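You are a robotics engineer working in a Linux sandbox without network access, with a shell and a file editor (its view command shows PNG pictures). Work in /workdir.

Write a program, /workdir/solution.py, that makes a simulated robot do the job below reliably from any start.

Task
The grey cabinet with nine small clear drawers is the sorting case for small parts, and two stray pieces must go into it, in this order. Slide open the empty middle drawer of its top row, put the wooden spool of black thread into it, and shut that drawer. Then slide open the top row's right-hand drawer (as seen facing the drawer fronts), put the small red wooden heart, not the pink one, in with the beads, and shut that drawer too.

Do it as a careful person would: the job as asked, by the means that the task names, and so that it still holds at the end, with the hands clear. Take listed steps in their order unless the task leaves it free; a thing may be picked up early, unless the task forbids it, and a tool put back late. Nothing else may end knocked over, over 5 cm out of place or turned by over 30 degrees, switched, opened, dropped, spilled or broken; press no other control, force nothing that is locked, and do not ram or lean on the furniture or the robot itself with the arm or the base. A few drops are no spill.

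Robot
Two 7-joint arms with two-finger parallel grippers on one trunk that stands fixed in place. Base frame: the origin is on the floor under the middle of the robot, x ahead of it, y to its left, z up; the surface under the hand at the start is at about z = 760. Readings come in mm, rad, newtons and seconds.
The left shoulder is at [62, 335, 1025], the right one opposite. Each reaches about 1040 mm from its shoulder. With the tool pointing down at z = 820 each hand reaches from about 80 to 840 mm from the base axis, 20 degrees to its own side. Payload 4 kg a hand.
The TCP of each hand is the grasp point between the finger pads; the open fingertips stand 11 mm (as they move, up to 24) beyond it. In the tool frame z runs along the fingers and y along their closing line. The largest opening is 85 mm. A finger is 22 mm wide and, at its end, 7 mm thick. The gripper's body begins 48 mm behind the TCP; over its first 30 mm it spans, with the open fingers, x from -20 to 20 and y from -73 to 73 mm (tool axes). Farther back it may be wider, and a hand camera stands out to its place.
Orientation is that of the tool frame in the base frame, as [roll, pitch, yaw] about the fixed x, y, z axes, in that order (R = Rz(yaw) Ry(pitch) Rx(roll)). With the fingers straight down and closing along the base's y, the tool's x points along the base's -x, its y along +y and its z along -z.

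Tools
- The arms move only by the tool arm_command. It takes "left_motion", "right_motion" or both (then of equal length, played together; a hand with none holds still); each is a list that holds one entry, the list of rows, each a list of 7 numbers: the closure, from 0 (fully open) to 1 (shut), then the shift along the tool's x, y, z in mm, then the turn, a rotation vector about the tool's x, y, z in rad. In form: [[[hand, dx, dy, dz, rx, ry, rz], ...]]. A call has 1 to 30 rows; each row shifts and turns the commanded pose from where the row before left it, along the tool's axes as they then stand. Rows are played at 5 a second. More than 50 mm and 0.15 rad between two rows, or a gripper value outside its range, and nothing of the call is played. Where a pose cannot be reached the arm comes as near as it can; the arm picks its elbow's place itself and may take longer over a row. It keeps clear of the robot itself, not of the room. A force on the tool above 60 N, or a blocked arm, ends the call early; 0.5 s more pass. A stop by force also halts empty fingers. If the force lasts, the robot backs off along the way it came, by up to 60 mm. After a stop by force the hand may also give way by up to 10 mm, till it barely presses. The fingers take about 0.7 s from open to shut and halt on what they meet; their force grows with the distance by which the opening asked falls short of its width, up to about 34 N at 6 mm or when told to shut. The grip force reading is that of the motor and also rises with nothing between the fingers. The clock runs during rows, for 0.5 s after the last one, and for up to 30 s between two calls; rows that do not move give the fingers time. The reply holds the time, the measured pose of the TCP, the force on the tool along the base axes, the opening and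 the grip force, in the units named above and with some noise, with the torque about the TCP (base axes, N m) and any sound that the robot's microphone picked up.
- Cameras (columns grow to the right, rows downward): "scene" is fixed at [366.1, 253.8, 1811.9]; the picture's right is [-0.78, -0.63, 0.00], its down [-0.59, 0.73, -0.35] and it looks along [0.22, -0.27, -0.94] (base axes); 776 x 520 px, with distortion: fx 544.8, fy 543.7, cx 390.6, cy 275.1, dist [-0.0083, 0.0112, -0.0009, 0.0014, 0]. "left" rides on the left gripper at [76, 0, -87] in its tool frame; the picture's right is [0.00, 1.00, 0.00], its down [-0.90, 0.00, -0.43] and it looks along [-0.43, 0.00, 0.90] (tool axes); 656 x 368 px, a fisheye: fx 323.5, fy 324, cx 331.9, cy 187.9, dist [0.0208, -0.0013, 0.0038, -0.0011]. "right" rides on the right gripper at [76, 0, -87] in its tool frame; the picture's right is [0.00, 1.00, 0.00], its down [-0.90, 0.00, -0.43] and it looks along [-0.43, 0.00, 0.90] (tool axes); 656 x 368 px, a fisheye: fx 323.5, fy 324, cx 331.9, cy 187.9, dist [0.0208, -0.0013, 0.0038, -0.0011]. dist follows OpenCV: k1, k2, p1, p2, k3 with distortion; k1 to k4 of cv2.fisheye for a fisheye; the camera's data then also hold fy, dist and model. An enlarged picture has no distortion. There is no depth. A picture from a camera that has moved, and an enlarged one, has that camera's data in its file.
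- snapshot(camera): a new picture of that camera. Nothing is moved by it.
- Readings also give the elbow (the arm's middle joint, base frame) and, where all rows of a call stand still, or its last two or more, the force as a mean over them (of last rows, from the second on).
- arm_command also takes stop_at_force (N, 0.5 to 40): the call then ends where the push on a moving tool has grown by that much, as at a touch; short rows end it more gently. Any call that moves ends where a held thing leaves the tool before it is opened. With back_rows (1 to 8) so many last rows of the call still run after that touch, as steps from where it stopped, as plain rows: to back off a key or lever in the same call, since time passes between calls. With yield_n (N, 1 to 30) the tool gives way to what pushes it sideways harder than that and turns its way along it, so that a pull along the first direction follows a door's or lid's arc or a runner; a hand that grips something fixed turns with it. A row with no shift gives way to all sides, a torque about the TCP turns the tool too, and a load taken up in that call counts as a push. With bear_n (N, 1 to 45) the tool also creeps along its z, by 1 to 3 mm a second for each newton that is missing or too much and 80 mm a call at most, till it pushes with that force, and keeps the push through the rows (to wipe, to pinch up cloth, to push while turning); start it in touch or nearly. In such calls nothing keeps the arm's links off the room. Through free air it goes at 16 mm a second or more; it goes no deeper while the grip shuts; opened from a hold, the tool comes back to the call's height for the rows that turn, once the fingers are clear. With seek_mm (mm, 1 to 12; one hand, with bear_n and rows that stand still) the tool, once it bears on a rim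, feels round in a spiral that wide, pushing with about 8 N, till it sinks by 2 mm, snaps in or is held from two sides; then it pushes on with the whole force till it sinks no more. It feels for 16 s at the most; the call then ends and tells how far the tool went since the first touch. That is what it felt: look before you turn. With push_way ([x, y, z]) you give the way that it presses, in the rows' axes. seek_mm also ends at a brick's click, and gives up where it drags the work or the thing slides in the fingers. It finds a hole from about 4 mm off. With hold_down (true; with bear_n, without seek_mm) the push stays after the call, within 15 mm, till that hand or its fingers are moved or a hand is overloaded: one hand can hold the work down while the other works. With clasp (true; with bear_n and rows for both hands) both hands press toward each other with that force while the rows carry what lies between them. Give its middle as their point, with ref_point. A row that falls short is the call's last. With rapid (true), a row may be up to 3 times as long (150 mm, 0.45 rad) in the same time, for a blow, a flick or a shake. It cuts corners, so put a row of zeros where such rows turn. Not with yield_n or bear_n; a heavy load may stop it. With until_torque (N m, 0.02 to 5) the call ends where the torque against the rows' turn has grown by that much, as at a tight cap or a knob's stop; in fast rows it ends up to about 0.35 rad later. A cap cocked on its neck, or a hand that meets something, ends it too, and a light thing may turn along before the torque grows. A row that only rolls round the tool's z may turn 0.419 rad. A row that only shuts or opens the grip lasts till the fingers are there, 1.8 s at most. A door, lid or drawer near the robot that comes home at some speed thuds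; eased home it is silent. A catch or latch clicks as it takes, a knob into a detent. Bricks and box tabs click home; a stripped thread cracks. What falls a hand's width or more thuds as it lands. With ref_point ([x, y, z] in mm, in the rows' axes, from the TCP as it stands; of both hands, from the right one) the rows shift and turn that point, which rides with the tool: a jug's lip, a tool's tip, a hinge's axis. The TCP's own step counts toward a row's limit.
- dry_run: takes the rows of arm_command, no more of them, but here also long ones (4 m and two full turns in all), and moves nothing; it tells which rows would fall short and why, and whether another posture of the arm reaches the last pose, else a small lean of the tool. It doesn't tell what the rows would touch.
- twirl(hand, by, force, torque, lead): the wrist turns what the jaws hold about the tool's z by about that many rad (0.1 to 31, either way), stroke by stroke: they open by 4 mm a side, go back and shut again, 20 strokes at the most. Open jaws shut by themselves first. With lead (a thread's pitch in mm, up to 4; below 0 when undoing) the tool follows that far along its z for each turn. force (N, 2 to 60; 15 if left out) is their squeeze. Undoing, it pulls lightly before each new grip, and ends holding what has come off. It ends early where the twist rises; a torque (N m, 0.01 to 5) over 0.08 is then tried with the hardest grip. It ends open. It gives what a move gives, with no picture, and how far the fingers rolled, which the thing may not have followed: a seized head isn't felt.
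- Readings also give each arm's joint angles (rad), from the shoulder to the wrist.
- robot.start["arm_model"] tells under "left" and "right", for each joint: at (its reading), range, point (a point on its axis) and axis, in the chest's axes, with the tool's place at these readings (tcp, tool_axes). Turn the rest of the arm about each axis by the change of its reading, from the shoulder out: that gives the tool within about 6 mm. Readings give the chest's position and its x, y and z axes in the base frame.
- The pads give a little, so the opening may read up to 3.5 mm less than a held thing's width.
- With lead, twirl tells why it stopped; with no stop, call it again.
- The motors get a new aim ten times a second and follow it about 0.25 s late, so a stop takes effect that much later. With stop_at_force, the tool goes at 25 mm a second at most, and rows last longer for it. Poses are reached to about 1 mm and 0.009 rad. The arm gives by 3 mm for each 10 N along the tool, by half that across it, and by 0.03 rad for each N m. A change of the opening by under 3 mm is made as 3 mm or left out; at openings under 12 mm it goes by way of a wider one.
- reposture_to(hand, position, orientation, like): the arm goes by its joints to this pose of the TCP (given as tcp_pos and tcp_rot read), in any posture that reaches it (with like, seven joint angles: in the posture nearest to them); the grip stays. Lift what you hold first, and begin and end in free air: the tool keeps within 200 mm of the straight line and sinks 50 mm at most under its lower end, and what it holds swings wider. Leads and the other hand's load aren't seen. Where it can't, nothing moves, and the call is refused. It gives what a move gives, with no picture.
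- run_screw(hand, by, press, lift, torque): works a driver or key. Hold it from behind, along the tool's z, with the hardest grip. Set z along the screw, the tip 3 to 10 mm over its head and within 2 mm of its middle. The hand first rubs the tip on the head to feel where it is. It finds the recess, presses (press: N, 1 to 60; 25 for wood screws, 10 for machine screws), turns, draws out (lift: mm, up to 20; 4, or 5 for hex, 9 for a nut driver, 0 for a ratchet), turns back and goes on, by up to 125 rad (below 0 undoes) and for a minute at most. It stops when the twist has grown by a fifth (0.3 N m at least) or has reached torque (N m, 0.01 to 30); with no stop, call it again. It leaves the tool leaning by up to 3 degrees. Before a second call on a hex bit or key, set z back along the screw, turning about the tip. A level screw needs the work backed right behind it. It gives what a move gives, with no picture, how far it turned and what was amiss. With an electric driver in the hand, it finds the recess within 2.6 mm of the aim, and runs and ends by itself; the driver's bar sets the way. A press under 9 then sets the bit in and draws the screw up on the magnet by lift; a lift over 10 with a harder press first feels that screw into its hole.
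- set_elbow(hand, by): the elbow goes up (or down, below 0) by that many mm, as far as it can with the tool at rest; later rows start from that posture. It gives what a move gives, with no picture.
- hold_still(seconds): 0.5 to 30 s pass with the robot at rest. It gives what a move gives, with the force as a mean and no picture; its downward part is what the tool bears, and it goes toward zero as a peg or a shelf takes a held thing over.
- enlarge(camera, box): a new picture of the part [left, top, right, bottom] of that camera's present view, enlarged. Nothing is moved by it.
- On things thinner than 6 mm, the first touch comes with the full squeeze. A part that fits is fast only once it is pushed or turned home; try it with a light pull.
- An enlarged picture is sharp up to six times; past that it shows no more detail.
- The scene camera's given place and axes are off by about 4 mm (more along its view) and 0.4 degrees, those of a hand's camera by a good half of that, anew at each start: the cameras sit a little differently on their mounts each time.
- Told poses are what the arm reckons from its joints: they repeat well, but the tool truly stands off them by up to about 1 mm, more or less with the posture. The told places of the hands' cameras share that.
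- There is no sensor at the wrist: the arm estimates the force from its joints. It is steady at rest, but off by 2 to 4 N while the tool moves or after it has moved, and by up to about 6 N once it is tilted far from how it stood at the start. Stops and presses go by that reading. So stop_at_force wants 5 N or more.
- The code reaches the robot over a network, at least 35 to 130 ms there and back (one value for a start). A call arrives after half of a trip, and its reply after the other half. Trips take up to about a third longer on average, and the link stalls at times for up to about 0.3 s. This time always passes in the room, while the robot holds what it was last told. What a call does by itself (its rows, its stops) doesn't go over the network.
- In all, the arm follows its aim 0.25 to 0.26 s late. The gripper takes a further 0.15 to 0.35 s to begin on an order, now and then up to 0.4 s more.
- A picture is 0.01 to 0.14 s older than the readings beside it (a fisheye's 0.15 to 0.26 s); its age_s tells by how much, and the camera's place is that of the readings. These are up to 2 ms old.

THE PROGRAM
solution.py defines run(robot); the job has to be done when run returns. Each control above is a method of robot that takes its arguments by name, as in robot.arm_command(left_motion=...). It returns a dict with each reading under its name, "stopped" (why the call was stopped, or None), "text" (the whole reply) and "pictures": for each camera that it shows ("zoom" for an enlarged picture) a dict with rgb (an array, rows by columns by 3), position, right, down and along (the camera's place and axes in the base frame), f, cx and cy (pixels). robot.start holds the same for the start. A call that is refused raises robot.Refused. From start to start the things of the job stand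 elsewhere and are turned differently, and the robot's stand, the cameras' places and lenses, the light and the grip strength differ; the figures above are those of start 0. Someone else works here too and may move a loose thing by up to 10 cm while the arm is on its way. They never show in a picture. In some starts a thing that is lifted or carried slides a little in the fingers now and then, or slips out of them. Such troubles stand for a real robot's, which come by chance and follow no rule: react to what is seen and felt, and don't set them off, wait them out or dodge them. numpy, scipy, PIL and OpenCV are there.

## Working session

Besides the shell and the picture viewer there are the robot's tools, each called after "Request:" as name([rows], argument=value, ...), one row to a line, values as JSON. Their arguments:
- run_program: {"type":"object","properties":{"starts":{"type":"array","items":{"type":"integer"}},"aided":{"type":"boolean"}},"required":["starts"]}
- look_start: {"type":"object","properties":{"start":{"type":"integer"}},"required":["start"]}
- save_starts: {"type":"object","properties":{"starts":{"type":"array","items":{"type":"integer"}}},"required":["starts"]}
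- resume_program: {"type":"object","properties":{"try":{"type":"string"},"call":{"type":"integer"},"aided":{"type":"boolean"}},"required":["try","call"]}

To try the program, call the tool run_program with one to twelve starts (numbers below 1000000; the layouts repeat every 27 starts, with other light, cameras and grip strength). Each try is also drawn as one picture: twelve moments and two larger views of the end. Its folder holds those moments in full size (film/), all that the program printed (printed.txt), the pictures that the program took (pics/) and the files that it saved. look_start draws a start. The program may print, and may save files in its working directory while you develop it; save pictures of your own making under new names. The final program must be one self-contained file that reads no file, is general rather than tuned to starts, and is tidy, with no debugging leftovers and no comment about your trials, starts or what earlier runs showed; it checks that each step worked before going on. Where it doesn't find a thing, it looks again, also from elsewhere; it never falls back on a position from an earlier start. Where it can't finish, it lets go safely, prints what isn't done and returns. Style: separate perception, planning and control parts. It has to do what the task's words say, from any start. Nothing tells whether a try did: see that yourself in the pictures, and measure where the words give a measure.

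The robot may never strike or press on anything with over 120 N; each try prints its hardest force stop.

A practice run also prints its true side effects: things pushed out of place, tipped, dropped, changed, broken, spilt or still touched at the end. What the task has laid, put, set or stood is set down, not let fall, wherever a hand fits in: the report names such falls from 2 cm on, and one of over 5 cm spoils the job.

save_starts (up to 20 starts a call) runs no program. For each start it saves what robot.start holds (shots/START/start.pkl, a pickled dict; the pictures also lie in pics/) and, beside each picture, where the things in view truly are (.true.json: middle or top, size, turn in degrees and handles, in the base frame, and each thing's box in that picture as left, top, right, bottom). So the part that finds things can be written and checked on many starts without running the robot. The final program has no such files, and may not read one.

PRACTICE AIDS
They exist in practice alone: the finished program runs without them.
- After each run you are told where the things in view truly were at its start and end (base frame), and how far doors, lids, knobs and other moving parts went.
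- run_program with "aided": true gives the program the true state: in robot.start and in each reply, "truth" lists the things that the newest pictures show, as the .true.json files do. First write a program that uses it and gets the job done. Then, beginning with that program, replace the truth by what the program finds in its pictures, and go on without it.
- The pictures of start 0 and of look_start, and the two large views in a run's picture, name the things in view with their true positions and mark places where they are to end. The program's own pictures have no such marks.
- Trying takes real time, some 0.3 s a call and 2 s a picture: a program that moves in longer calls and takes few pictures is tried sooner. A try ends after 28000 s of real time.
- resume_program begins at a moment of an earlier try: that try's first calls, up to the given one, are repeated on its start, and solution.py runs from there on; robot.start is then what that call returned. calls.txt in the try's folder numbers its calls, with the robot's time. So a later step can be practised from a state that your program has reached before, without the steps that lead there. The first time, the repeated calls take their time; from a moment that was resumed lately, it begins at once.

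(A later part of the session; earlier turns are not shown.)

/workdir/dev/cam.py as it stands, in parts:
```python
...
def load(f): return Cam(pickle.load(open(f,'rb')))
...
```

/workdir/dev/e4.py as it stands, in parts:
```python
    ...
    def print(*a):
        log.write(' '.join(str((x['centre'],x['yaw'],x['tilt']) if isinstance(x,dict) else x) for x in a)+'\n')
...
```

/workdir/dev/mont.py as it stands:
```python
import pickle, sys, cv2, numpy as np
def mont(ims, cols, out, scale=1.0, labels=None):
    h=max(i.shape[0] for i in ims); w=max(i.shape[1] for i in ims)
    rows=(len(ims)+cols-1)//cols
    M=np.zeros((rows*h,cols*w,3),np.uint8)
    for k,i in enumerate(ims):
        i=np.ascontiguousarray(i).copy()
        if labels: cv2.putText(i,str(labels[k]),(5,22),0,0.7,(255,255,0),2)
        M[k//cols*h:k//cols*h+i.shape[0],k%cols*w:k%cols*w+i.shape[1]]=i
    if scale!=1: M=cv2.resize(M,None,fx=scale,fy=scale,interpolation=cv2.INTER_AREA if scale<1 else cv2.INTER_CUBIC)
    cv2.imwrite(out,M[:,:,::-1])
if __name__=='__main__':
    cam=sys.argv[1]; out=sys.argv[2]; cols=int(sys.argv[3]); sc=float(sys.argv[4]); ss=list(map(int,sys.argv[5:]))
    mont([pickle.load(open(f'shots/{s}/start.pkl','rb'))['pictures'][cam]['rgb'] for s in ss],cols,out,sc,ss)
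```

View /workdir/view/x.png

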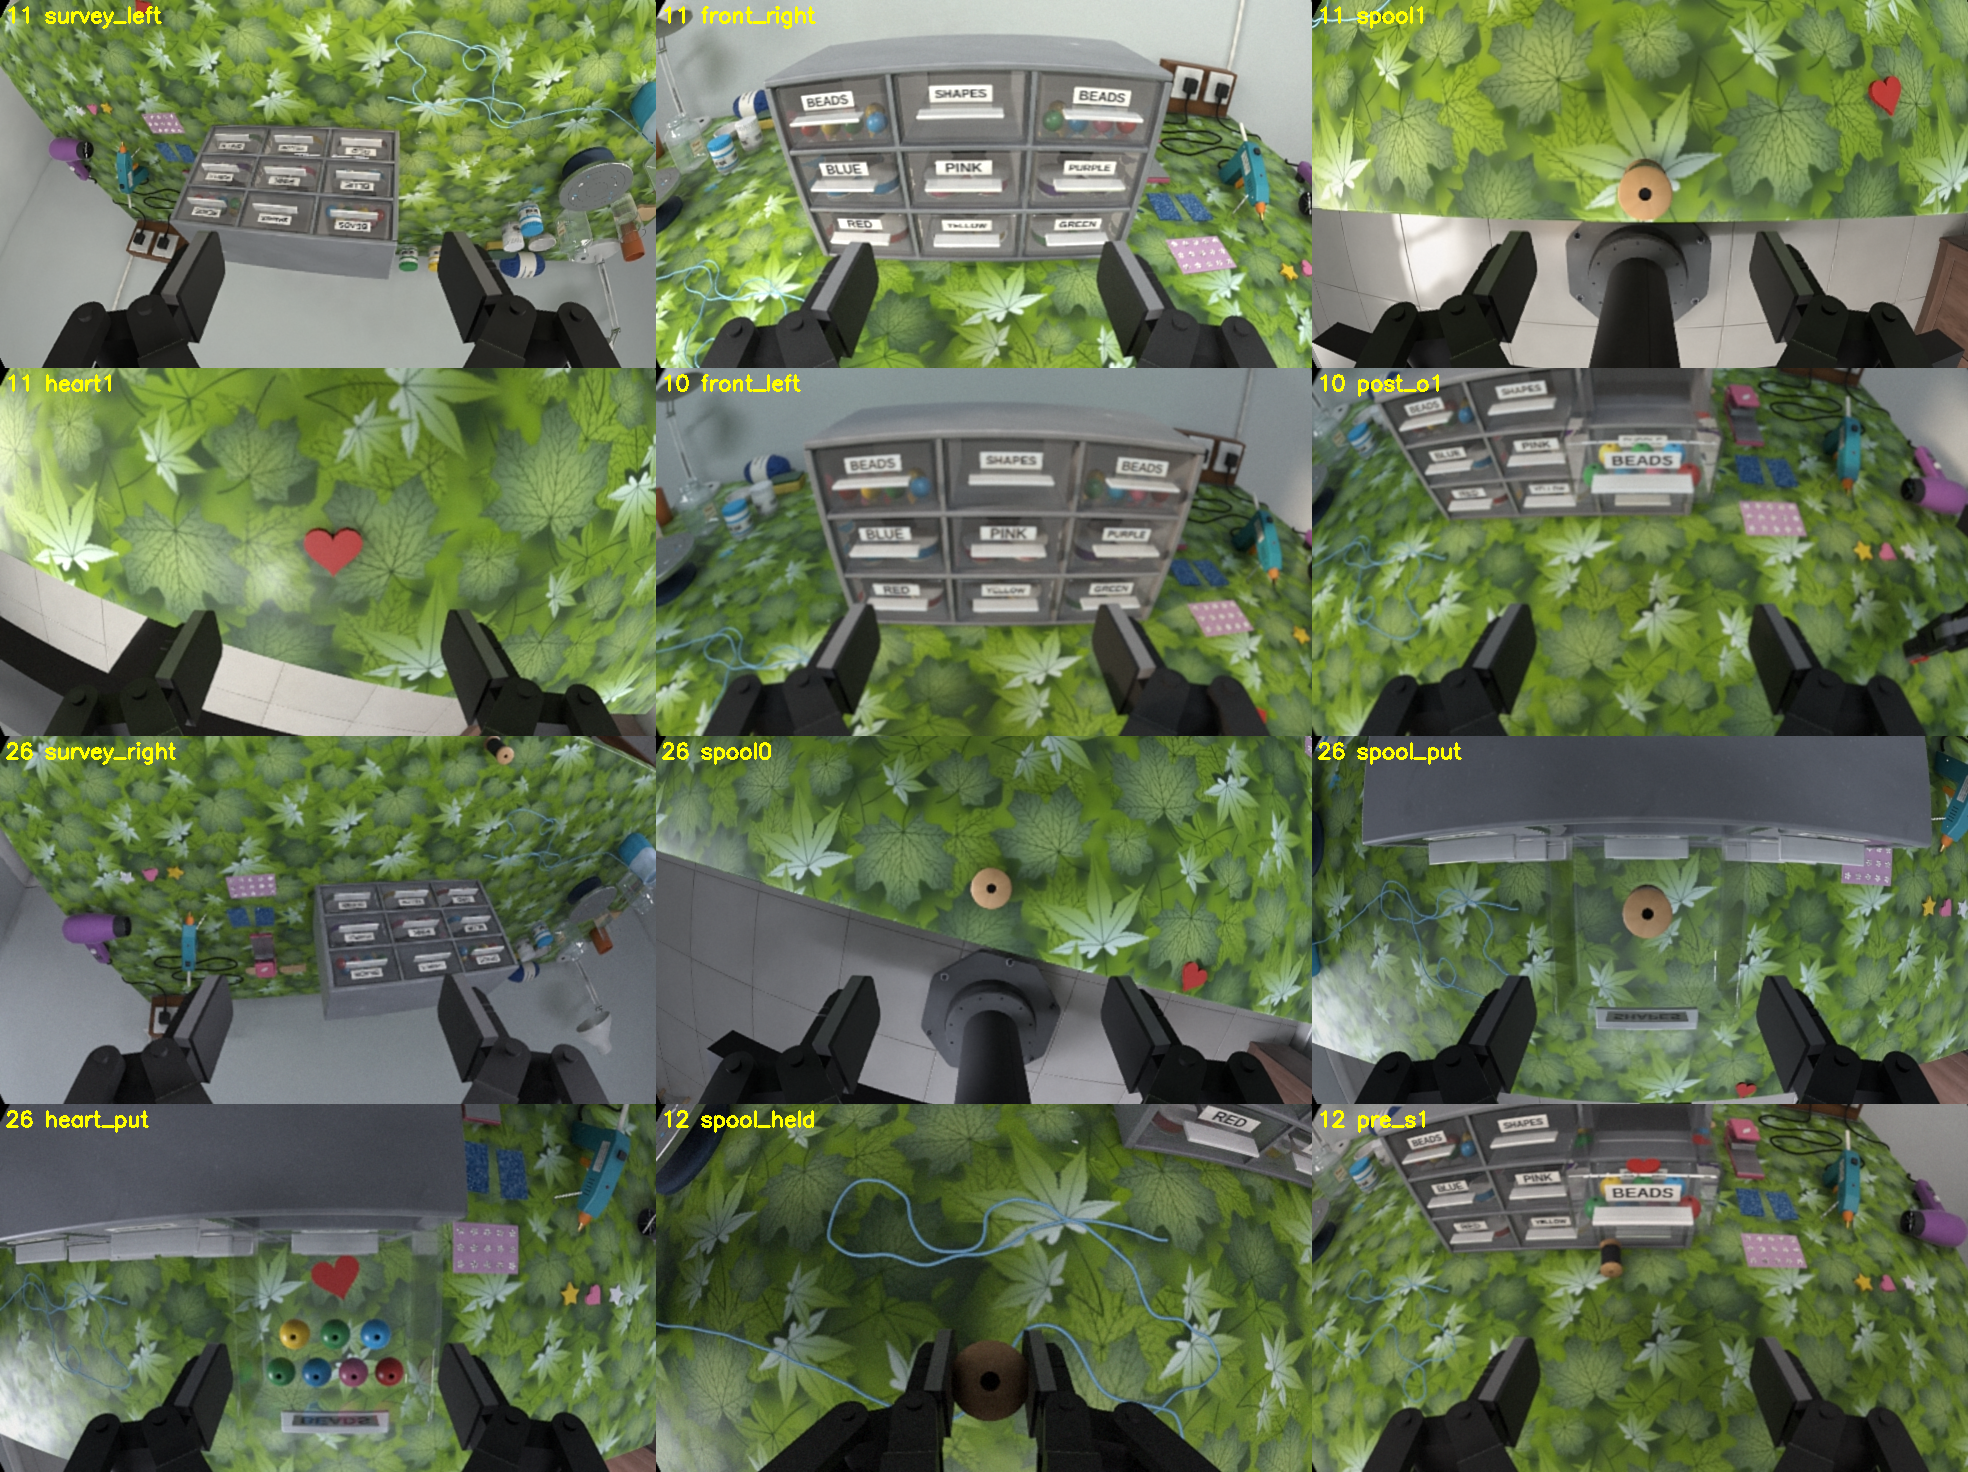

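```bash
mkdir -p /workdir/src; cd /workdir; cat > src/10_head.py <<'E'
"""Put the thread spool and the red heart into their drawers of the sorting cabinet.

Parts: geometry and models, perception, planning, control, and the job itself.
Lengths are in mm, angles in rad, forces in N, all in the base frame unless said otherwise.
"""
from dataclasses import dataclass, field, replace

import cv2
import numpy as np
from scipy.optimize import least_squares, minimize
from scipy.spatial.transform import Rotation

E
cat > src/20_geometry.py <<'E'

# ======================================================================================
# Geometry and models
# ======================================================================================

TABLE_Z = 760.0
UP = np.array([0.0, 0.0, 1.0])


class Trouble(Exception):
    """A step did not work out."""


def turn(vector):
    return Rotation.from_rotvec(vector).as_matrix()


def turn_z(angle):
    c, s = np.cos(angle), np.sin(angle)
    return np.array([[c, -s, 0.0], [s, c, 0.0], [0.0, 0.0, 1.0]])


def wrap(angle):
    return (angle + np.pi) % (2 * np.pi) - np.pi


def grid(*axes):
    """All combinations of the values on the axes, one to a row."""
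    return np.stack(np.meshgrid(*axes, indexing="ij"), -1).reshape(-1, len(axes)).astype(float)


@dataclass(frozen=True)
class Pose:
    p: np.ndarray
    R: np.ndarray

    def to_base(self, points):
        return np.asarray(points, float) @ self.R.T + self.p

    def to_local(self, points):
        return (np.asarray(points, float) - self.p) @ self.R

    def moved(self, shift):
        return Pose(self.p + shift, self.R)

    def backed(self, distance):
        return self.moved(-distance * self.R[:, 2])

    def gap(self, other):
        """The shift (base axes) and the rotation vector (own axes) that lead to the other."""
        return other.p - self.p, Rotation.from_matrix(self.R.T @ other.R).as_rotvec()

    def toward(self, other, share):
        shift, rotation = self.gap(other)
        return Pose(self.p + share * shift, self.R @ turn(share * rotation))


def tool_axes(tilt, heading):
    """Fingers `tilt` off straight down toward `heading`, closing level, camera ahead or on top."""
    c, s = np.cos(tilt), np.sin(tilt)
    return turn_z(heading) @ np.array([[c, 0.0, s], [0.0, -1.0, 0.0], [s, 0.0, -c]])


# The cabinet's frame: origin on the table under the middle of the drawer fronts,
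# x into the cabinet, y to the left as seen from the front, z up.
MIDDLE, RIGHT = 0, -1
DRAWERS = [(column, row) for row in range(3) for column in (1, 0, -1)]
COLUMN_PITCH, ROW_PITCH = 116.0, 71.0
CABINET_LOW, CABINET_HIGH = np.array([-2.0, -179.0, 0.0]), np.array([146.0, 179.0, 220.0])
LABEL_Z, LABEL_WIDTH, LABEL_HEIGHT = 195.5, 51.0, 14.0
TAB_Z, TAB_WIDTH, TAB_DEPTH = 184.0, 67.0, 20.0
FLOOR_Z, RIM_Z, INNER_HALF_WIDTH = 153.0, 210.0, 52.0
TRAVEL = 117.0


@dataclass(frozen=True)
class Cabinet:
    x: float
    y: float
    yaw: float
    slides: dict = field(default_factory=dict)  # column of the top row -> how far it is out

    @property
    def pose(self):
        return Pose(np.array([self.x, self.y, TABLE_Z]), turn_z(self.yaw))

    def out(self, column, row=0):
        return self.slides.get(column, 0.0) if row == 0 else 0.0

    def with_slide(self, column, slide):
        return replace(self, slides={**self.slides, column: slide})

    def at(self, column, row, x, y, z):
        """A point of a drawer; x counts from its front, z as if it were in the top row."""
        return self.pose.to_base([x - self.out(column, row), y + column * COLUMN_PITCH,
                                  z - row * ROW_PITCH])

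    def label(self, column, row=0):
        return self.at(column, row, 0.0, 0.0, LABEL_Z)

E
cat > src/30_picture.py <<'E'

# ======================================================================================
# Perception
# ======================================================================================

class Picture:
    """A picture with its camera model; `mount` corrects the told place of the camera."""

    def __init__(self, data, mount=np.zeros(6)):
        self.data = data
        self.rgb = data["rgb"]
        u, _, vt = np.linalg.svd(np.array([data["right"], data["down"], data["along"]], float))
        told = (u @ vt).T
        self.pose = Pose(np.array(data["position"], float) + told @ mount[:3],
                         told @ turn(mount[3:]))
        self.focal = np.array([data["f"], data.get("fy", data["f"])], float)
        self.centre = np.array([data["cx"], data["cy"]], float)
        self.dist = np.array(data.get("dist", np.zeros(5)), float)
        self.fisheye = data.get("model") == "fisheye"

    def project(self, points):
        """Pixels of points; what lies behind the camera lands far outside the picture."""
        local, k = self.pose.to_local(points), self.dist
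        if self.fisheye:
            radius = np.maximum(np.hypot(local[..., 0], local[..., 1]), 1e-9)
            angle = np.minimum(np.arctan2(radius, local[..., 2]), 1.5)
            a2 = angle * angle
            bent = angle * (1 + a2 * (k[0] + a2 * (k[1] + a2 * (k[2] + a2 * k[3]))))
            flat = local[..., :2] * (bent / radius)[..., None]
        else:
            ideal = np.clip(local[..., :2] / np.maximum(local[..., 2:], 1e-6), -1.2, 1.2)
            x, y = ideal[..., 0], ideal[..., 1]
            r2 = x * x + y * y
            gain = 1 + r2 * (k[0] + r2 * (k[1] + r2 * k[4]))
            flat = np.stack([x * gain + 2 * k[2] * x * y + k[3] * (r2 + 2 * x * x),
                             y * gain + k[2] * (r2 + 2 * y * y) + 2 * k[3] * x * y], -1)
        return flat * self.focal + self.centre

    def on_level(self, pixel, z):
        """Where the ray through a pixel meets the level z; None if it doesn't."""
        flat = ((np.asarray(pixel, float) - self.centre) / self.focal).reshape(1, 1, 2)
        undistort = cv2.fisheye.undistortPoints if self.fisheye else cv2.undistortPoints
        ray = self.pose.R @ np.append(undistort(flat, np.eye(3), self.dist).ravel(), 1.0)
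        if ray[2] > -0.2 or z > self.pose.p[2] - 20:
            return None
        return self.pose.p + ray * (z - self.pose.p[2]) / ray[2]

    def shows(self, points, margin=0.0):
        pixels = self.project(points)
        size = np.array(self.rgb.shape[1::-1])
        return np.all((pixels >= margin) & (pixels <= size - 1 - margin), -1)

    def sample(self, image, points):
        """Values of an image of this picture's size at a two-dimensional array of points."""
        pixels = self.project(points).astype(np.float32)
        return cv2.remap(image, pixels, None, cv2.INTER_LINEAR, borderValue=0)

    def whiteness(self, blur):
        return cv2.GaussianBlur(self.rgb.min(2).astype(np.float32), (0, 0), blur)

E
cat > src/31_cabinet.py <<'E'

# ---- The cabinet, by its white labels and tabs ---------------------------------------

def front_pattern():
    """Points on a top drawer's front with +1 where it is white and -1 where it is dark."""
    white = [[0, y, LABEL_Z + z] for y, z in ((-21, 0), (21, 0), (-10, 4), (10, 4))]
    white += [[-0.7 * TAB_DEPTH, y, TAB_Z] for y in (-26, 0, 26)]
    dark = [[0, y, LABEL_Z + 12] for y in (-16, 0, 16)]
    dark += [[0, y, LABEL_Z + 2] for y in (-43, -34, 34, 43)]
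    return np.array(white + dark, float), np.array([1.0] * len(white) + [-1.0] * len(dark))


def correlation(values, signs):
    values = values - values.mean(-1, keepdims=True)
    return values @ signs / np.sqrt(((values ** 2).sum(-1) + 25.0 * len(signs)) * len(signs))


def search_cabinet(picture):
    """The rough place of the cabinet: where the pattern of its nine fronts fits best."""
    points, signs = front_pattern()
    points = np.vstack([points + [0, c * COLUMN_PITCH, -r * ROW_PITCH] for c, r in DRAWERS])
    signs = np.tile(signs, len(DRAWERS))
    image = picture.whiteness(1.2)

    def best(places, yaws):
        places = np.column_stack([places, np.full(len(places), TABLE_Z)])
        fits = np.array([correlation(picture.sample(image, places[:, None] + points @ turn_z(yaw).T),
                                     signs) for yaw in yaws])
        i, j = np.unravel_index(fits.argmax(), fits.shape)
        return places[j, :2], yaws[i]

    place, yaw = best(grid(np.arange(560, 1000, 6), np.arange(-300, 301, 10)),
                      np.radians(np.arange(-32, 33, 4)))
    place, yaw = best(place + grid(np.arange(-12, 13, 2), np.arange(-12, 13, 2)),
                      yaw + np.radians(np.arange(-4, 5)))
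    return Cabinet(place[0], place[1], yaw)


def search_slide(picture, cabinet, column):
    """Roughly how far a top drawer is out."""
    points, signs = front_pattern()
    slides = np.arange(-4.0, TRAVEL + 8)
    local = points + [0, column * COLUMN_PITCH, 0] - slides[:, None, None] * [1.0, 0, 0]
    values = picture.sample(picture.whiteness(0.8), cabinet.pose.to_base(local))
    return float(slides[correlation(np.log(values + 20) * 100, signs).argmax()])


def measure_label(picture, image, cabinet, column, row, reach):
    """The pixel of a label's middle, from its outline near the expected place, or None."""
    step, edge = 0.5, 1.5
    middle, axes = cabinet.label(column, row), cabinet.pose.R
    ny, nz = round(LABEL_WIDTH / 2 / step), round(LABEL_HEIGHT / 2 / step)
    free, e = round(reach / step), round(edge / step)
    ys = np.arange(-ny - free - e, ny + free + e + 1) * step
    zs = np.arange(-nz - free - e, nz + free + e + 1) * step
    points = middle + ys[None, :, None] * axes[:, 1] + zs[:, None, None] * UP
    if not picture.shows(points[::len(zs) - 1, ::len(ys) - 1]).all():
        return None
    patch = picture.sample(image, points)
    rise_z = cv2.blur(patch[2 * e:, e:-e] - patch[:-2 * e, e:-e], (2 * ny + 1, 1))
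    rise_y = cv2.blur(patch[e:-e, 2 * e:] - patch[e:-e, :-2 * e], (1, 2 * nz - 3))
    n = 2 * free + 1
    top, bottom = -rise_z[2 * nz:, ny:ny + n], rise_z[:n, ny:ny + n]
    left, right = -rise_y[nz:nz + n, 2 * ny:], rise_y[nz:nz + n, :n]
    fit = top + 0.5 * bottom + left + right
    i, j = np.unravel_index(fit.argmax(), fit.shape)
    weakest = min(top[i, j], left[i, j], right[i, j])
    if not (0 < i < n - 1 and 0 < j < n - 1) or weakest < 0.08 * patch.max():
        return None

    def peak(before, at, after):
        return 0.5 * (before - after) / min(before - 2 * at + after, -1e-6)

    dz = (i - free + peak(*fit[i - 1:i + 2, j])) * step
    dy = (j - free + peak(*fit[i, j - 1:j + 2])) * step
    return picture.project(middle + dy * axes[:, 1] + dz * UP)


def measure_labels(picture, cabinet, reach):
    image = picture.whiteness(0.5)
    found = {drawer: measure_label(picture, image, cabinet, *drawer, reach) for drawer in DRAWERS}
    return {drawer: pixel for drawer, pixel in found.items() if pixel is not None}


def label_errors(picture, cabinet, labels):
    return picture.project([cabinet.label(*d) for d in labels]) - np.array(list(labels.values()))


def fit_cabinet(picture, guess, columns=()):
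    """The cabinet near the guess, with the slides of these top drawers; None if not seen."""
    def build(values):
        return Cabinet(*values[:3], {**guess.slides, **dict(zip(columns, values[3:]))})

    cabinet = guess
    for reach in (8.0, 4.0, 2.5):
        if reach > 3:
            for column in columns:
                cabinet = cabinet.with_slide(column, search_slide(picture, cabinet, column))
        labels = measure_labels(picture, cabinet, reach)
        if len(labels) < 4:
            return None
        start = np.array([cabinet.x, cabinet.y, cabinet.yaw] + [cabinet.out(c) for c in columns])
        scale = np.array([1.0, 1.0, 0.005] + [1.0] * len(columns))
        cabinet = build(least_squares(
            lambda v: np.append(label_errors(picture, build(v), labels), 0.01 * (v - start) / scale),
            start, x_scale=scale, loss="soft_l1", f_scale=0.7).x)
    errors = np.linalg.norm(label_errors(picture, cabinet, labels), axis=1)
    good = {drawer for drawer, error in zip(labels, errors) if error < 2.5}
    if len(good) < 4 + len(columns) or any((column, 0) not in good for column in columns):
        return None
    return cabinet


def calibrate_mount(sightings):
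    """How a hand's camera truly sits, from pictures of the cabinet with the wrist turned over.

    `sightings` holds pairs of a picture's data and the cabinet as fitted in that picture.
    """
    measured = [(data, measure_labels(Picture(data), cabinet, 3.0)) for data, cabinet in sightings]
    spread = np.array([2.0, 2.0, 3.0, 0.004, 0.004, 0.004])
    last = sightings[-1][1]

    def errors(values):
        cabinet = Cabinet(*values[:3], last.slides)
        parts = [label_errors(Picture(data, values[3:]), cabinet, labels).ravel() / 0.5
                 for data, labels in measured]
        return np.concatenate(parts + [values[3:] / spread])

    start = np.append([last.x, last.y, last.yaw], np.zeros(6))
    return least_squares(errors, start, x_scale=np.append([1, 1, 0.005], spread), loss="soft_l1").x[3:]

E
cat > dev/lib.py <<'E'
import glob, pickle, sys, time, json
sys.path.insert(0,'/workdir/dev')
from mont import mont
for _f in sorted(glob.glob('/workdir/src/*.py')): exec(compile(open(_f).read(),_f,'exec'))
np.set_printoptions(suppress=True,precision=2,linewidth=200)
def L(f): return pickle.load(open(f,'rb'))
MID='top middle trimmings cabinet drawer'; RGT='top right trimmings cabinet drawer'
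E
cat > dev/t2.py <<'E'
exec(open('/workdir/dev/lib.py').read())
for d in sorted(glob.glob('runs/00[78]_*')):
    for h in ('left','right'):
        S=[]; out=[]
        for n in ('survey_','front_'):
            p=L(f'{d}/{n}{h}.pkl'); T=np.array(p['truth'][MID]['handles'][0][:2])+[10,0]
            t=time.time(); P=Picture(p); g=search_cabinet(P); t=time.time()-t; c=fit_cabinet(P,g)
            if c is None: print(d,h,n,'none',g); continue
            lab=measure_labels(P,c,3); e=label_errors(P,c,lab)
            out.append(f"g{np.array([g.x-T[0],g.y-T[1],np.degrees(g.yaw)])} f{np.array([c.x-T[0],c.y-T[1],np.degrees(c.yaw)])} n{len(lab)} rms{np.sqrt((e**2).mean()):.2f}")
            S.append((p,c))
        m=calibrate_mount(S); P=Picture(S[1][0],m); c=fit_cabinet(P,S[1][1]); lab=measure_labels(P,c,3); e=label_errors(P,c,lab)
        print(d[-7:],h[0],*out,'| m',m[:3],np.degrees(m[3:]),np.array([c.x-T[0],c.y-T[1],np.degrees(c.yaw)]),f'rms{np.sqrt((e**2).mean()):.2f}')
print(t)
E
python3 dev/t2.py
```

```text
_start0 l g[-6.  0.  0.] f[-5.12 -3.7  -0.13] n9 rms0.51 g[4. 0. 0.] f[ 0.47  1.44 -0.16] n9 rms0.99 | m [0.73 0.2  0.49] [-0.24  0.28  0.07] [-1.86 -0.67 -0.17] rms0.80
_start0 r g[0. 0. 0.] f[-0.18 -1.66 -0.27] n9 rms0.52 g[-2.  4.  0.] f[-1.03  1.54  0.14] n9 rms1.19 | m [ 0.22 -1.02 -1.98] [-0.11  0.17 -0.14] [-1.12  0.53  0.23] rms0.83
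_start1 l g[-2. -2.  1.] f[-3.58  0.52  0.98] n9 rms0.56 g[8. 2. 1.] f[5.74 2.84 0.71] n5 rms1.03 | m [-0.44  1.95  0.2 ] [-0.11  0.28  0.16] [-0.06  1.81  0.49] rms1.01
_start1 r g[-6. -4.  0.] f[-3.56 -2.77 -0.59] n7 rms0.48 g[ 6.  0. -1.] f[3.24 0.75 0.2 ] n8 rms0.87 | m [ 1.39 -0.04 -1.58] [-0.33 -0.01 -0.16] [ 0.88 -0.43  0.1 ] rms0.88
start10 l g[-4. -2.  0.] f[-2.68 -1.37  0.06] n9 rms0.50 g[2. 0. 0.] f[-1.32  0.82 -0.04] n9 rms0.87 | m [ 0.85 -0.54 -0.32] [-0.16  0.04  0.07] [-1.74 -0.25 -0.15] rms0.83
start10 r g[2. 0. 0.] f[2.68 1.96 0.  ] n9 rms0.45 g[-4.  0.  0.] f[-2.71  0.2  -0.35] n6 rms0.71 | m [-0.43 -0.96 -0.68] [ 0.1  -0.01 -0.18] [-1.46  0.49  0.07] rms1.17
start11 l g[-8.  0.  0.] f[-6.32 -2.25  0.04] n9 rms0.59 g[ 4. -2.  0.] f[ 4.85 -0.66 -0.41] n6 rms0.96 | m [ 0.67  1.55 -0.95] [-0.25  0.09  0.16] [-1.58 -1.1  -0.45] rms0.87
start11 r g[0. 0. 0.] f[0.12 1.09 0.76] n9 rms0.56 g[0. 0. 0.] f[-1.14  1.7   1.05] n6 rms0.73 | m [ 0.48 -0.22  2.1 ] [ 0.02  0.01 -0.21] [-1.79  0.33  0.81] rms1.02
start12 l g[ 6. -6. -1.] f[ 5.44 -3.42 -1.18] n9 rms0.47 g[ 2. -2. -1.] f[-0.21 -1.   -0.45] n9 rms1.16 | m [ 0.34 -2.1   5.27] [-0.11  0.03  0.06] [ 2.4  -1.26 -0.46] rms0.91
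start12 r g[-2. -4.  0.] f[-0.7  -0.75 -0.06] n9 rms0.57 g[6. 0. 0.] f[ 1.62 -0.91  0.11] n9 rms0.92 | m [-0.05 -0.69 -0.19] [-0.2  -0.02 -0.04] [ 1.17 -0.79  0.16] rms0.87
start15 l g[-6. -2.  0.] f[-4.04 -3.11  0.3 ] n6 rms0.29 g[ 6. -2.  0.] f[ 2.31 -0.26  0.  ] n9 rms0.88 | m [ 0.97 -0.88 -1.46] [-0.39  0.1   0.14] [ 0.45 -1.76 -0.21] rms0.79
start15 r g[-6. -2.  0.] f[-5.36 -4.   -0.34] n9 rms0.54 g[2. 4. 0.] f[-0.64  2.42  0.11] n9 rms0.96 | m [ 1.43 -0.12  0.67] [-0.23  0.19 -0.12] [-2.26 -0.09  0.19] rms0.78
runs/008_start26 left front_ none Cabinet(x=np.float64(782.0), y=np.float64(66.0), yaw=np.float64(-0.017453292519943295), slides={})Traceback (most recent call last):
  File "/workdir/dev/t2.py", line 12, in <module>
    m=calibrate_mount(S); P=Picture(S[1][0],m); c=fit_cabinet(P,S[1][1]); lab=measure_labels(P,c,3); e=label_errors(P,c,lab)
                                    ~^^^
IndexError: list index out of range
```

```bash
cd /workdir; cat > dev/t3.py <<'E'
exec(open('/workdir/dev/lib.py').read())
from cam import grid as gridim
ims=[]
for d,n in (('runs/008_start26','front_left'),('runs/008_start11','front_right'),('runs/008_start10','survey_left')):
    p=L(f'{d}/{n}.pkl'); T=np.array(p['truth'][MID]['handles'][0][:2])+[10,0]; c=Cabinet(*T,0); P=Picture(p)
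    ys=np.arange(160,-160,-1/3); zs=np.arange(215,25,-1/3)
    pts=c.pose.to_base(np.stack([np.zeros((len(zs),len(ys))),ys[None]+0*zs[:,None],zs[:,None]+0*ys[None]],-1))
    im=P.sample(P.rgb,pts)
    for cc,r in DRAWERS:
        y=cc*116; z=LABEL_Z-71*r
        cv2.rectangle(im,(int((160-y-25.5)*3),int((215-z-7)*3)),(int((160-y+25.5)*3),int((215-z+7)*3)),(255,0,0),1)
    ims.append(np.vstack([im[int((215-(LABEL_Z-71*r)-14)*3):int((215-(LABEL_Z-71*r)+26)*3)] for r in range(3)]))
cv2.imwrite('view/x.png',np.vstack(ims)[:,:,::-1])
E
python3 dev/t3.py
```

```text
(no output)
```

View /workdir/view/x.png

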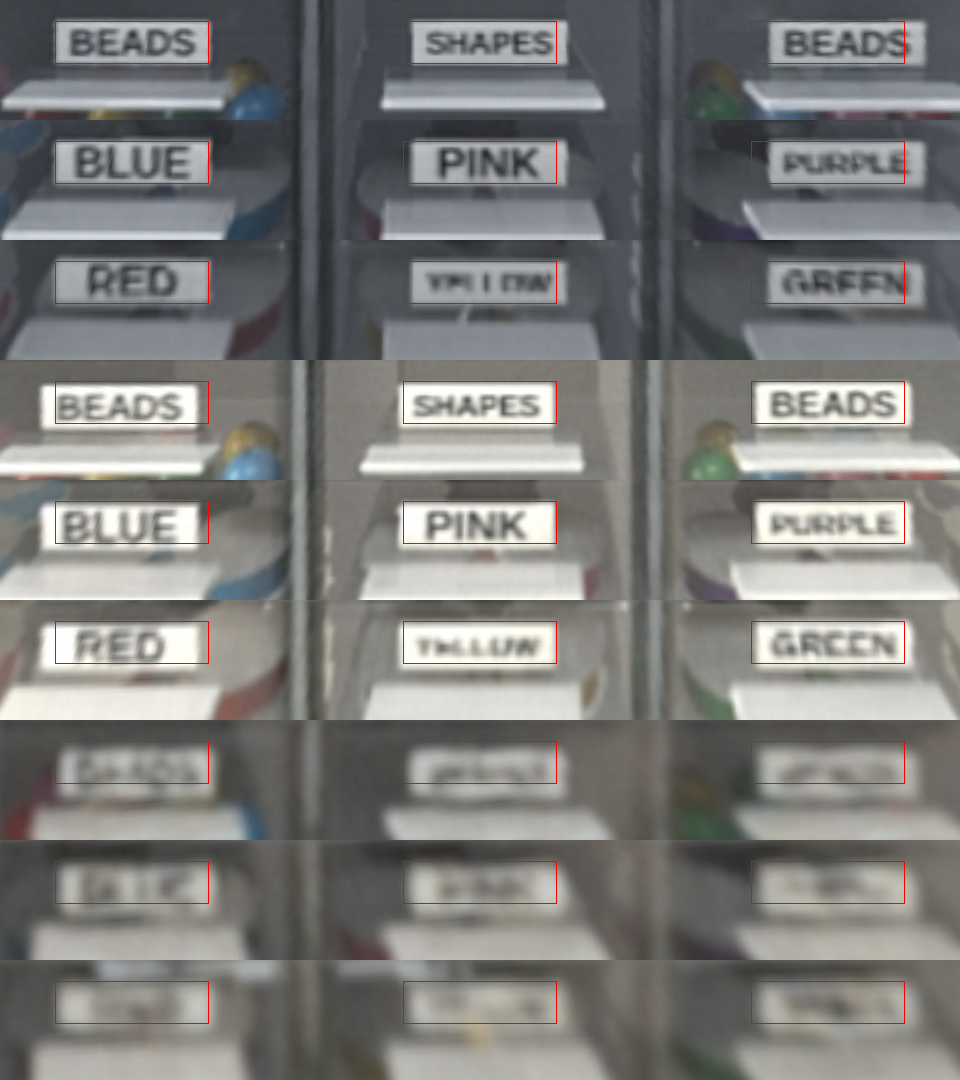

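```bash
cd /workdir; cat > dev/t4.py <<'E'
exec(open('/workdir/dev/lib.py').read())
def meas(P,c):
    lab=measure_labels(P,c,8)
    return lab
for d in sorted(glob.glob('runs/00[78]_*')):
    for h in ('left','right'):
        V=[]
        for n in ('survey_'+h,'front_'+h)+(('pre_o0',) if h=='right' else ()):
            p=L(f'{d}/{n}.pkl'); T=np.array(p['truth'][MID]['handles'][0][:2])+[10,0]; c=Cabinet(*T,0)
            V.append((p,c,meas(Picture(p),c)))
        res=[]
        for usef in (0,1):
            def err(v):
                out=[]
                for p,c,lab in V:
                    q=dict(p); q['f']=p['f']*(1+v[6]*usef); q['fy']=p['fy']*(1+v[6]*usef)
                    out.append(label_errors(Picture(q,v[:6]),c,lab).ravel())
                return np.concatenate(out+[v[6:]])
            r=least_squares(err,np.zeros(7),x_scale=[1,1,1,.003,.003,.003,.01],loss='soft_l1',f_scale=.5)
            res.append(f"{r.x[:3]} {np.degrees(r.x[3:6])} f{r.x[6]*100:.2f} rms {np.sqrt((r.fun**2).mean()):.2f} med {np.median(abs(r.fun)):.2f}")
        print(d[-7:],h[0],[len(v[2]) for v in V],p['f'],*res)
E
python3 dev/t4.py
```

```text
_start0 l [9, 9] 323.5 [-1.91 -3.83  1.64] [-0.81  0.66  0.03] f0.00 rms 0.63 med 0.31 [-1.86 -3.84  0.83] [-0.81  0.65  0.03] f0.24 rms 0.62 med 0.24
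_start0 r [9, 9, 9] 323.5 [ 1.3  -5.32 -1.46] [-0.69  0.01 -0.16] f0.00 rms 0.69 med 0.39 [ 0.11 -5.11 -5.26] [-0.65  0.23 -0.13] f1.27 rms 0.66 med 0.41
_start1 l [9, 9] 323.5 [6.23 1.77 0.83] [-0.14 -0.66  0.52] f0.00 rms 0.80 med 0.48 [6.32 1.79 0.28] [-0.14 -0.67  0.52] f0.16 rms 0.80 med 0.50
_start1 r [9, 9, 9] 323.5 [ 0.09 -0.7  -2.51] [-0.48  0.16 -0.19] f0.00 rms 0.73 med 0.49 [-0.5  -0.82 -5.51] [-0.51  0.27 -0.17] f0.98 rms 0.72 med 0.45
start10 l [9, 9] 323.5 [-0.26 -4.16  0.7 ] [-0.67  0.2   0.04] f0.00 rms 0.63 med 0.25 [-0.26 -4.16  0.73] [-0.67  0.21  0.04] f-0.01 rms 0.63 med 0.25
start10 r [9, 9, 9] 323.5 [ 1.55 -6.23 -1.27] [-0.64 -0.3  -0.26] f0.00 rms 0.68 med 0.45 [ 0.95 -6.2  -4.01] [-0.64 -0.18 -0.25] f0.95 rms 0.66 med 0.43
start11 l [9, 9] 323.5 [-3.27 -0.73  1.45] [-0.54  0.66  0.  ] f0.00 rms 0.69 med 0.33 [-3.56 -0.75  3.3 ] [-0.55  0.71  0.  ] f-0.53 rms 0.69 med 0.33
start11 r [9, 9, 9] 323.5 [ 0.95 -5.05  5.32] [-0.55 -0.1   0.07] f0.00 rms 0.84 med 0.36 [ 0.05 -4.97  0.7 ] [-0.53  0.07  0.09] f1.51 rms 0.81 med 0.36
start12 l [9, 9] 323.5 [-2.75  1.85  3.97] [ 0.39  0.37 -0.07] f0.00 rms 0.88 med 0.35 [-3.17  1.94  6.43] [ 0.41  0.45 -0.06] f-0.71 rms 0.89 med 0.31
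start12 r [9, 9, 9] 323.5 [-1.83 -0.62 -1.53] [-0.19  0.21 -0.  ] f0.00 rms 0.80 med 0.49 [-2.21 -1.09 -5.49] [-0.28  0.28  0.02] f1.30 rms 0.77 med 0.52
start15 l [9, 9] 323.5 [-4.4  -1.12 -2.11] [-0.47  0.78  0.11] f0.00 rms 0.70 med 0.28 [-4.56 -1.09 -1.02] [-0.47  0.81  0.11] f-0.31 rms 0.70 med 0.31
start15 r [9, 9, 9] 323.5 [ 1.47 -4.7   1.87] [-0.85  0.16 -0.1 ] f0.00 rms 0.57 med 0.37 [ 0.82 -4.67 -1.76] [-0.84  0.28 -0.08] f1.21 rms 0.55 med 0.27
start26 l [9, 9] 323.5 [-8.09 -2.37  6.21] [-0.4   1.1  -0.07] f0.00 rms 0.84 med 0.53 [-8.06 -2.38  5.81] [-0.41  1.09 -0.07] f0.11 rms 0.84 med 0.54
start26 r [9, 9, 9] 323.5 [-1.9  -5.46 -3.74] [-0.59  0.   -0.06] f0.00 rms 0.69 med 0.42 [-2.72 -5.54 -6.85] [-0.6   0.15 -0.03] f1.02 rms 0.68 med 0.41
```

```bash
cd /workdir; cat > dev/t5.py <<'E'
exec(open('/workdir/dev/lib.py').read())
G=[]
for d in sorted(glob.glob('runs/00[78]_*')):
    for h in ('left','right'):
        V=[]
        for n in ('survey_'+h,'front_'+h)+(('pre_o0',) if h=='right' else ()):
            p=L(f'{d}/{n}.pkl'); T=np.array(p['truth'][MID]['handles'][0][:2])+[10,0]; c=Cabinet(*T,0)
            lab=measure_labels(Picture(p),c,8); V.append((n[:3],p,c,lab))
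        G.append(V)
sp=np.array([2,2,3,.004,.004,.004])
def err(v,raw=False):
    out=[];R=[]
    for i,V in enumerate(G):
        m=v[5+6*i:11+6*i]*sp
        for n,p,c,lab in V:
            pts=np.array([c.label(*k)+[v[0],v[1]+v[3]*k[0],v[2]-v[4]*k[1]] for k in lab])
            e=Picture(p,m).project(pts)-np.array(list(lab.values())); out.append(e.ravel()/0.4); R.append((n,list(lab),e))
    if raw: return R
    return np.concatenate(out+[v[5:]])
r=least_squares(err,np.zeros(5+6*len(G)),loss='soft_l1')
print('dx dy dz dcol drow',r.x[:5]); M=r.x[5:].reshape(-1,6)*sp; M[:,3:]=np.degrees(M[:,3:]); print(M); print(M.mean(0),M.std(0))
R=err(r.x,True)
for kind in ('sur','fro','pre'):
    A={}
    for n,ks,e in R:
        if n==kind:
            for k,x in zip(ks,e): A.setdefault(k,[]).append(x)
    print(kind)
    for row in range(3): print('  ',*[f"{np.median(A[(c,row)],0)}±{np.std(A[(c,row)],0)}" for c in (1,0,-1)])
E
python3 dev/t5.py
```

```text
dx dy dz dcol drow [-2.43 -0.44 -0.79 -0.16 -1.94]
[[ 0.51 -1.27  1.15 -0.43  0.31 -0.02]
 [ 1.34 -1.24 -1.63 -0.12  0.08 -0.08]
 [ 8.25  3.83  0.47  0.16 -0.94  0.43]
 [ 0.48  2.96 -2.96  0.04  0.14 -0.11]
 [ 2.02 -1.54  0.16 -0.29 -0.13 -0.  ]
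 [ 1.73 -2.14 -1.37 -0.04 -0.25 -0.19]
 [-0.81  1.52  1.05 -0.21  0.28 -0.02]
 [ 1.33 -1.3   4.57 -0.04 -0.1   0.09]
 [-0.82  3.26  2.67  0.56  0.1  -0.1 ]
 [-1.3   2.44 -2.02  0.19  0.17  0.07]
 [-2.08  0.74 -2.41 -0.21  0.44  0.09]
 [ 1.72 -1.09  1.57 -0.35  0.18 -0.01]
 [-5.77 -0.55  5.92 -0.15  0.75 -0.08]
 [-1.78 -1.65 -4.11 -0.07  0.03  0.04]]
[ 0.35  0.28  0.22 -0.07  0.08  0.01] [2.98 2.03 2.77 0.25 0.37 0.14]
sur
   [-0.15 -0.07]±[0.49 0.2 ] [-0.03 -0.03]±[0.4  0.19] [ 0.03 -0.04]±[0.3  0.27]
   [-0.01 -0.08]±[0.27 0.17] [ 0.05 -0.07]±[0.24 0.1 ] [-0.03  0.01]±[0.22 0.15]
   [-0.04  0.09]±[0.23 0.15] [0.08 0.15]±[0.1  0.13] [0.08 0.07]±[0.22 0.18]
fro
   [-0.1  -0.13]±[0.18 0.31] [ 0.06 -0.  ]±[0.41 0.3 ] [-0.03  0.12]±[0.26 0.4 ]
   [-0.04 -0.03]±[0.31 0.22] [0.06 0.03]±[0.12 0.25] [ 0.01 -0.04]±[0.32 0.3 ]
   [0.03 0.08]±[0.45 0.39] [ 0.   -0.03]±[0.24 0.36] [0.04 0.03]±[0.48 0.38]
pre
   [-0.18 -0.15]±[0.42 0.38] [-0.09 -0.09]±[0.45 0.24] [-0.01  0.01]±[0.12 0.11]
   [-0.17 -0.  ]±[0.21 0.29] [-0.01 -0.04]±[0.15 0.32] [-0.01  0.  ]±[0.2  0.23]
   [0.03 0.08]±[0.27 0.33] [0.05 0.06]±[0.19 0.36] [0.   0.05]±[0.38 0.45]
```

```bash
cd /workdir; sed -i 's/v\[2\]-v\[4\]\*k\[1\]/v[2]+[0,v[3],v[4]][k[1]]/; s/v\[1\]+v\[3\]\*k\[0\]/v[1]/; s/+\[10,0\]/+[7.6,0]/; s/\[2,2,3,.004,.004,.004\]/[3,3,3,.005,.005,.005]/' dev/t5.py; sed -i 's/ROW_PITCH = 116.0, 71.0/ROW_PITCH = 116.0, 69.0/; s/LABEL_HEIGHT = 195.5/LABEL_HEIGHT = 195.0/; s/184.0, 67.0, 20.0/184.0, 67.0, 18.0/' src/20_geometry.py; python3 dev/t5.py | head -16; sed -i 's/spread = np.array(\[2.0, 2.0, 3.0, 0.004, 0.004, 0.004\])/spread = np.array([3.0, 3.0, 3.0, 0.005, 0.005, 0.005])/; s/ravel() \/ 0.5/ravel() \/ 0.3/' src/31_cabinet.py; sed -i 's/+\[10,0\]/+[7.6,0]/' dev/t2.py; python3 dev/t2.py
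```

```text
dx dy dz dcol drow [ 0.01 -0.41 -0.23 -0.11 -0.33]
[[ 0.32 -1.33  0.79 -0.44  0.33 -0.02]
 [ 1.3  -1.31 -1.92 -0.13  0.08 -0.08]
 [ 8.17  3.85  0.17  0.17 -0.93  0.43]
 [ 0.4   2.95 -3.27  0.04  0.15 -0.1 ]
 [ 1.89 -1.66 -0.14 -0.31 -0.11 -0.  ]
 [ 1.72 -2.18 -1.71 -0.05 -0.25 -0.2 ]
 [-1.07  1.49  0.7  -0.22  0.32 -0.01]
 [ 1.36 -1.37  4.22 -0.05 -0.12  0.09]
 [-1.01  3.34  2.28  0.58  0.13 -0.11]
 [-1.35  2.44 -2.36  0.2   0.17  0.07]
 [-2.37  0.7  -2.78 -0.22  0.47  0.1 ]
 [ 1.77 -1.13  1.2  -0.36  0.17 -0.01]
 [-6.03 -0.62  5.59 -0.15  0.78 -0.08]
 [-1.8  -1.7  -4.43 -0.08  0.03  0.04]]
[ 0.24  0.25 -0.12 -0.07  0.09  0.01] [3.03 2.07 2.76 0.25 0.38 0.14]
_start0 l g[-5.6  0.   0. ] f[-4.82 -3.28 -0.03] n9 rms0.25 g[2.4 2.  0. ] f[ 0.87  1.65 -0.05] n9 rms0.44 | m [ 0.3   1.05 -0.59] [-0.11  0.32 -0.01] [-1.69 -0.39 -0.01] rms0.13
_start0 r g[-1.6 -2.   0. ] f[-0.1  -2.81 -0.45] n9 rms0.27 g[0.4 4.  0. ] f[-1.24  1.4  -0.12] n9 rms0.84 | m [-0.1  -0.04 -2.81] [ 0.05  0.26 -0.04] [-0.92  0.31 -0.02] rms0.10
_start1 l g[-1.6  2.   0. ] f[-3.25  1.07  1.16] n9 rms0.23 g[6.4 2.  0. ] f[4.71 2.86 0.74] n9 rms1.17 | m [1.05 1.42 0.97] [-0.17  0.01  0.36] [0.85 1.81 0.26] rms0.08
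_start1 r g[-5.6 -4.  -1. ] f[-4.13 -4.07 -0.61] n9 rms0.45 g[6.4 4.  0. ] f[ 4.28  0.94 -0.26] n9 rms0.17 | m [ 1.51  0.61 -2.88] [-0.27  0.02 -0.11] [ 0.76 -0.73 -0.07] rms0.11
start10 l g[-3.6  0.   0. ] f[-2.47 -0.75  0.25] n9 rms0.22 g[0.4 0.  0. ] f[-0.65  0.9   0.08] n9 rms0.21 | m [ 1.05  0.22 -1.14] [-0.04 -0.01 -0.07] [-1.41 -0.1   0.18] rms0.14
start10 r g[2.4 0.  0. ] f[ 3.05  1.16 -0.21] n9 rms0.19 g[-3.6  0.   0. ] f[-4.14 -0.59 -0.72] n8 rms1.41 | m [-0.64 -2.34 -2.42] [-0.04  0.03 -0.14] [-0.68  0.44 -0.11] rms0.14
start11 l g[-5.6  0.  -1. ] f[-6.22 -1.57  0.17] n9 rms0.35 g[ 6.4 -2.   0. ] f[ 3.71  0.05 -0.08] n9 rms0.96 | m [0.83 1.75 0.12] [-0.18  0.08 -0.09] [-0.51 -1.01  0.12] rms0.11
start11 r g[2.4 0.  1. ] f[0.59 0.22 0.62] n9 rms0.47 g[-1.6  0.   1. ] f[-2.07  0.73  0.31] n9 rms0.84 | m [ 0.8  -0.28  4.36] [ 0.09 -0.03  0.16] [-0.28 -0.13  0.01] rms0.07
start12 l g[ 4.4 -4.   0. ] f[ 5.27 -2.47 -0.94] n9 rms0.33 g[ 2.4 -2.   0. ] f[ 0.1  -0.77 -0.36] n9 rms0.61 | m [ 0.31 -1.65  4.3 ] [-0.04 -0.01 -0.11] [ 2.77 -0.97 -0.12] rms0.10
start12 r g[-1.6 -4.   0. ] f[-1.41 -1.48 -0.04] n9 rms0.26 g[4.4 2.  1. ] f[ 2.26 -1.02  0.05] n9 rms0.19 | m [-0.09  0.5  -1.67] [-0.05  0.02  0.09] [ 0.92 -1.02 -0.07] rms0.05
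start15 l g[-7.6  0.   1. ] f[-5.32 -1.91  0.56] n9 rms0.44 g[4.4 0.  0. ] f[ 2.91 -0.21  0.13] n9 rms0.24 | m [ 0.59  1.58 -3.78] [-0.1   0.1   0.11] [-0.85 -1.35 -0.1 ] rms0.11
start15 r g[-5.6 -6.   1. ] f[-5.8  -5.01 -0.39] n9 rms0.31 g[2.4 4.  0. ] f[-0.24  2.34  0.03] n9 rms0.41 | m [ 1.53  1.65 -0.72] [0.02 0.22 0.01] [-2.67 -0.43 -0.05] rms0.11
start26 l g[-1.6 -4.   0. ] f[-1.98 -2.31 -0.44] n9 rms0.44 g[ 0.4 -4.   0. ] f[-0.79 -2.57 -0.33] n9 rms1.24 | m [-0.38  0.11  4.45] [-0.04  0.05 -0.07] [-0.86 -2.24 -0.11] rms0.10
start26 r g[ 0.4 -2.   0. ] f[ 1.06  0.02 -0.21] n9 rms0.16 g[-1.6 -4.   1. ] f[-2.91 -1.55  0.59] n6 rms1.29 | m [-1.24 -0.93 -4.64] [0.03 0.   0.04] [-0.64 -0.72 -0.06] rms0.15
0.6016621589660645
```

```bash
cd /workdir; cat > dev/t6.py <<'E'
exec(open('/workdir/dev/lib.py').read())
ims=[]
for s in (11,12,26):
    p=L(f'runs/008_start{s}/heart1.pkl'); t=p['truth']['wooden heart']; P=Picture(p)
    a=np.arange(-25,25,1/6); pts=np.stack([a[None]+0*a[:,None],-a[:,None]+0*a[None],np.zeros((300,300))],-1)
    im=P.sample(P.rgb,Pose(np.array([*t['centre'][:2],765.]),turn_z(np.radians(t['yaw']))).to_base(pts))
    m=(im[...,0].astype(int)-im[...,1]>40); ys,xs=np.nonzero(m); cx=(xs.min()+xs.max())/2; cy=(ys.min()+ys.max())/2
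    print((xs.max()-xs.min())/6,(ys.max()-ys.min())/6,(ys.mean()-cy)/6,m.sum()/36,(cx-150)/6,(cy-150)/6)
    u=np.linspace(0,2*np.pi,200); X=16*np.sin(u)**3; Y=13*np.cos(u)-5*np.cos(2*u)-2*np.cos(3*u)-np.cos(4*u)+2.54
    cv2.polylines(im,[np.round(np.c_[cx+6*X,cy-6*Y]).astype(np.int32)],True,(255,255,0),1); ims.append(im)
for f,n in (('008_start26','survey_right'),('008_start12','pre_s1'),('008_start11','front_left'),('008_start15','pre_o0'),('008_start15','survey_right'),('008_start12','spool1')):
    p=L(f'runs/{f}/{n}.pkl'); t=p['truth']['thread spool']; P=Picture(p); c=np.array(t['centre']); 
    if f=='008_start12' and n=='pre_s1': c=np.array([797,-104,774.])
    d=c-P.pose.p; d/=np.linalg.norm(d); r=np.cross(d,UP); r/=np.linalg.norm(r); u=np.cross(r,d)
    a=np.arange(-37.5,37.5,1/4); im=P.sample(P.rgb,c+a[None,:,None]*r-a[:,None,None]*u); ims.append(im); print(f,n,np.degrees(np.arcsin(-d[2])),np.linalg.norm(c-P.pose.p))
mont(ims,3,'view/x.png')
E
python3 dev/t6.py
```

```text
32.666666666666664 29.0 -2.6557160952044305 628.6666666666666 -0.8333333333333334 0.5
31.5 27.5 -2.423344570190224 576.8055555555555 0.08333333333333333 -3.0833333333333335
31.166666666666668 27.5 -2.517598882663094 560.1944444444445 1.25 0.75
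008_start26 survey_right 48.87240134764194 511.91730777538663
008_start12 pre_s1 51.43842886144649 410.2623185231614
008_start11 front_left 69.72508716097083 276.8536436458802
008_start15 pre_o0 41.027401404852895 403.24798821568845
008_start15 survey_right 47.673097488144016 521.2933531131968
008_start12 spool1 82.16643576795231 185.83417339122533
```

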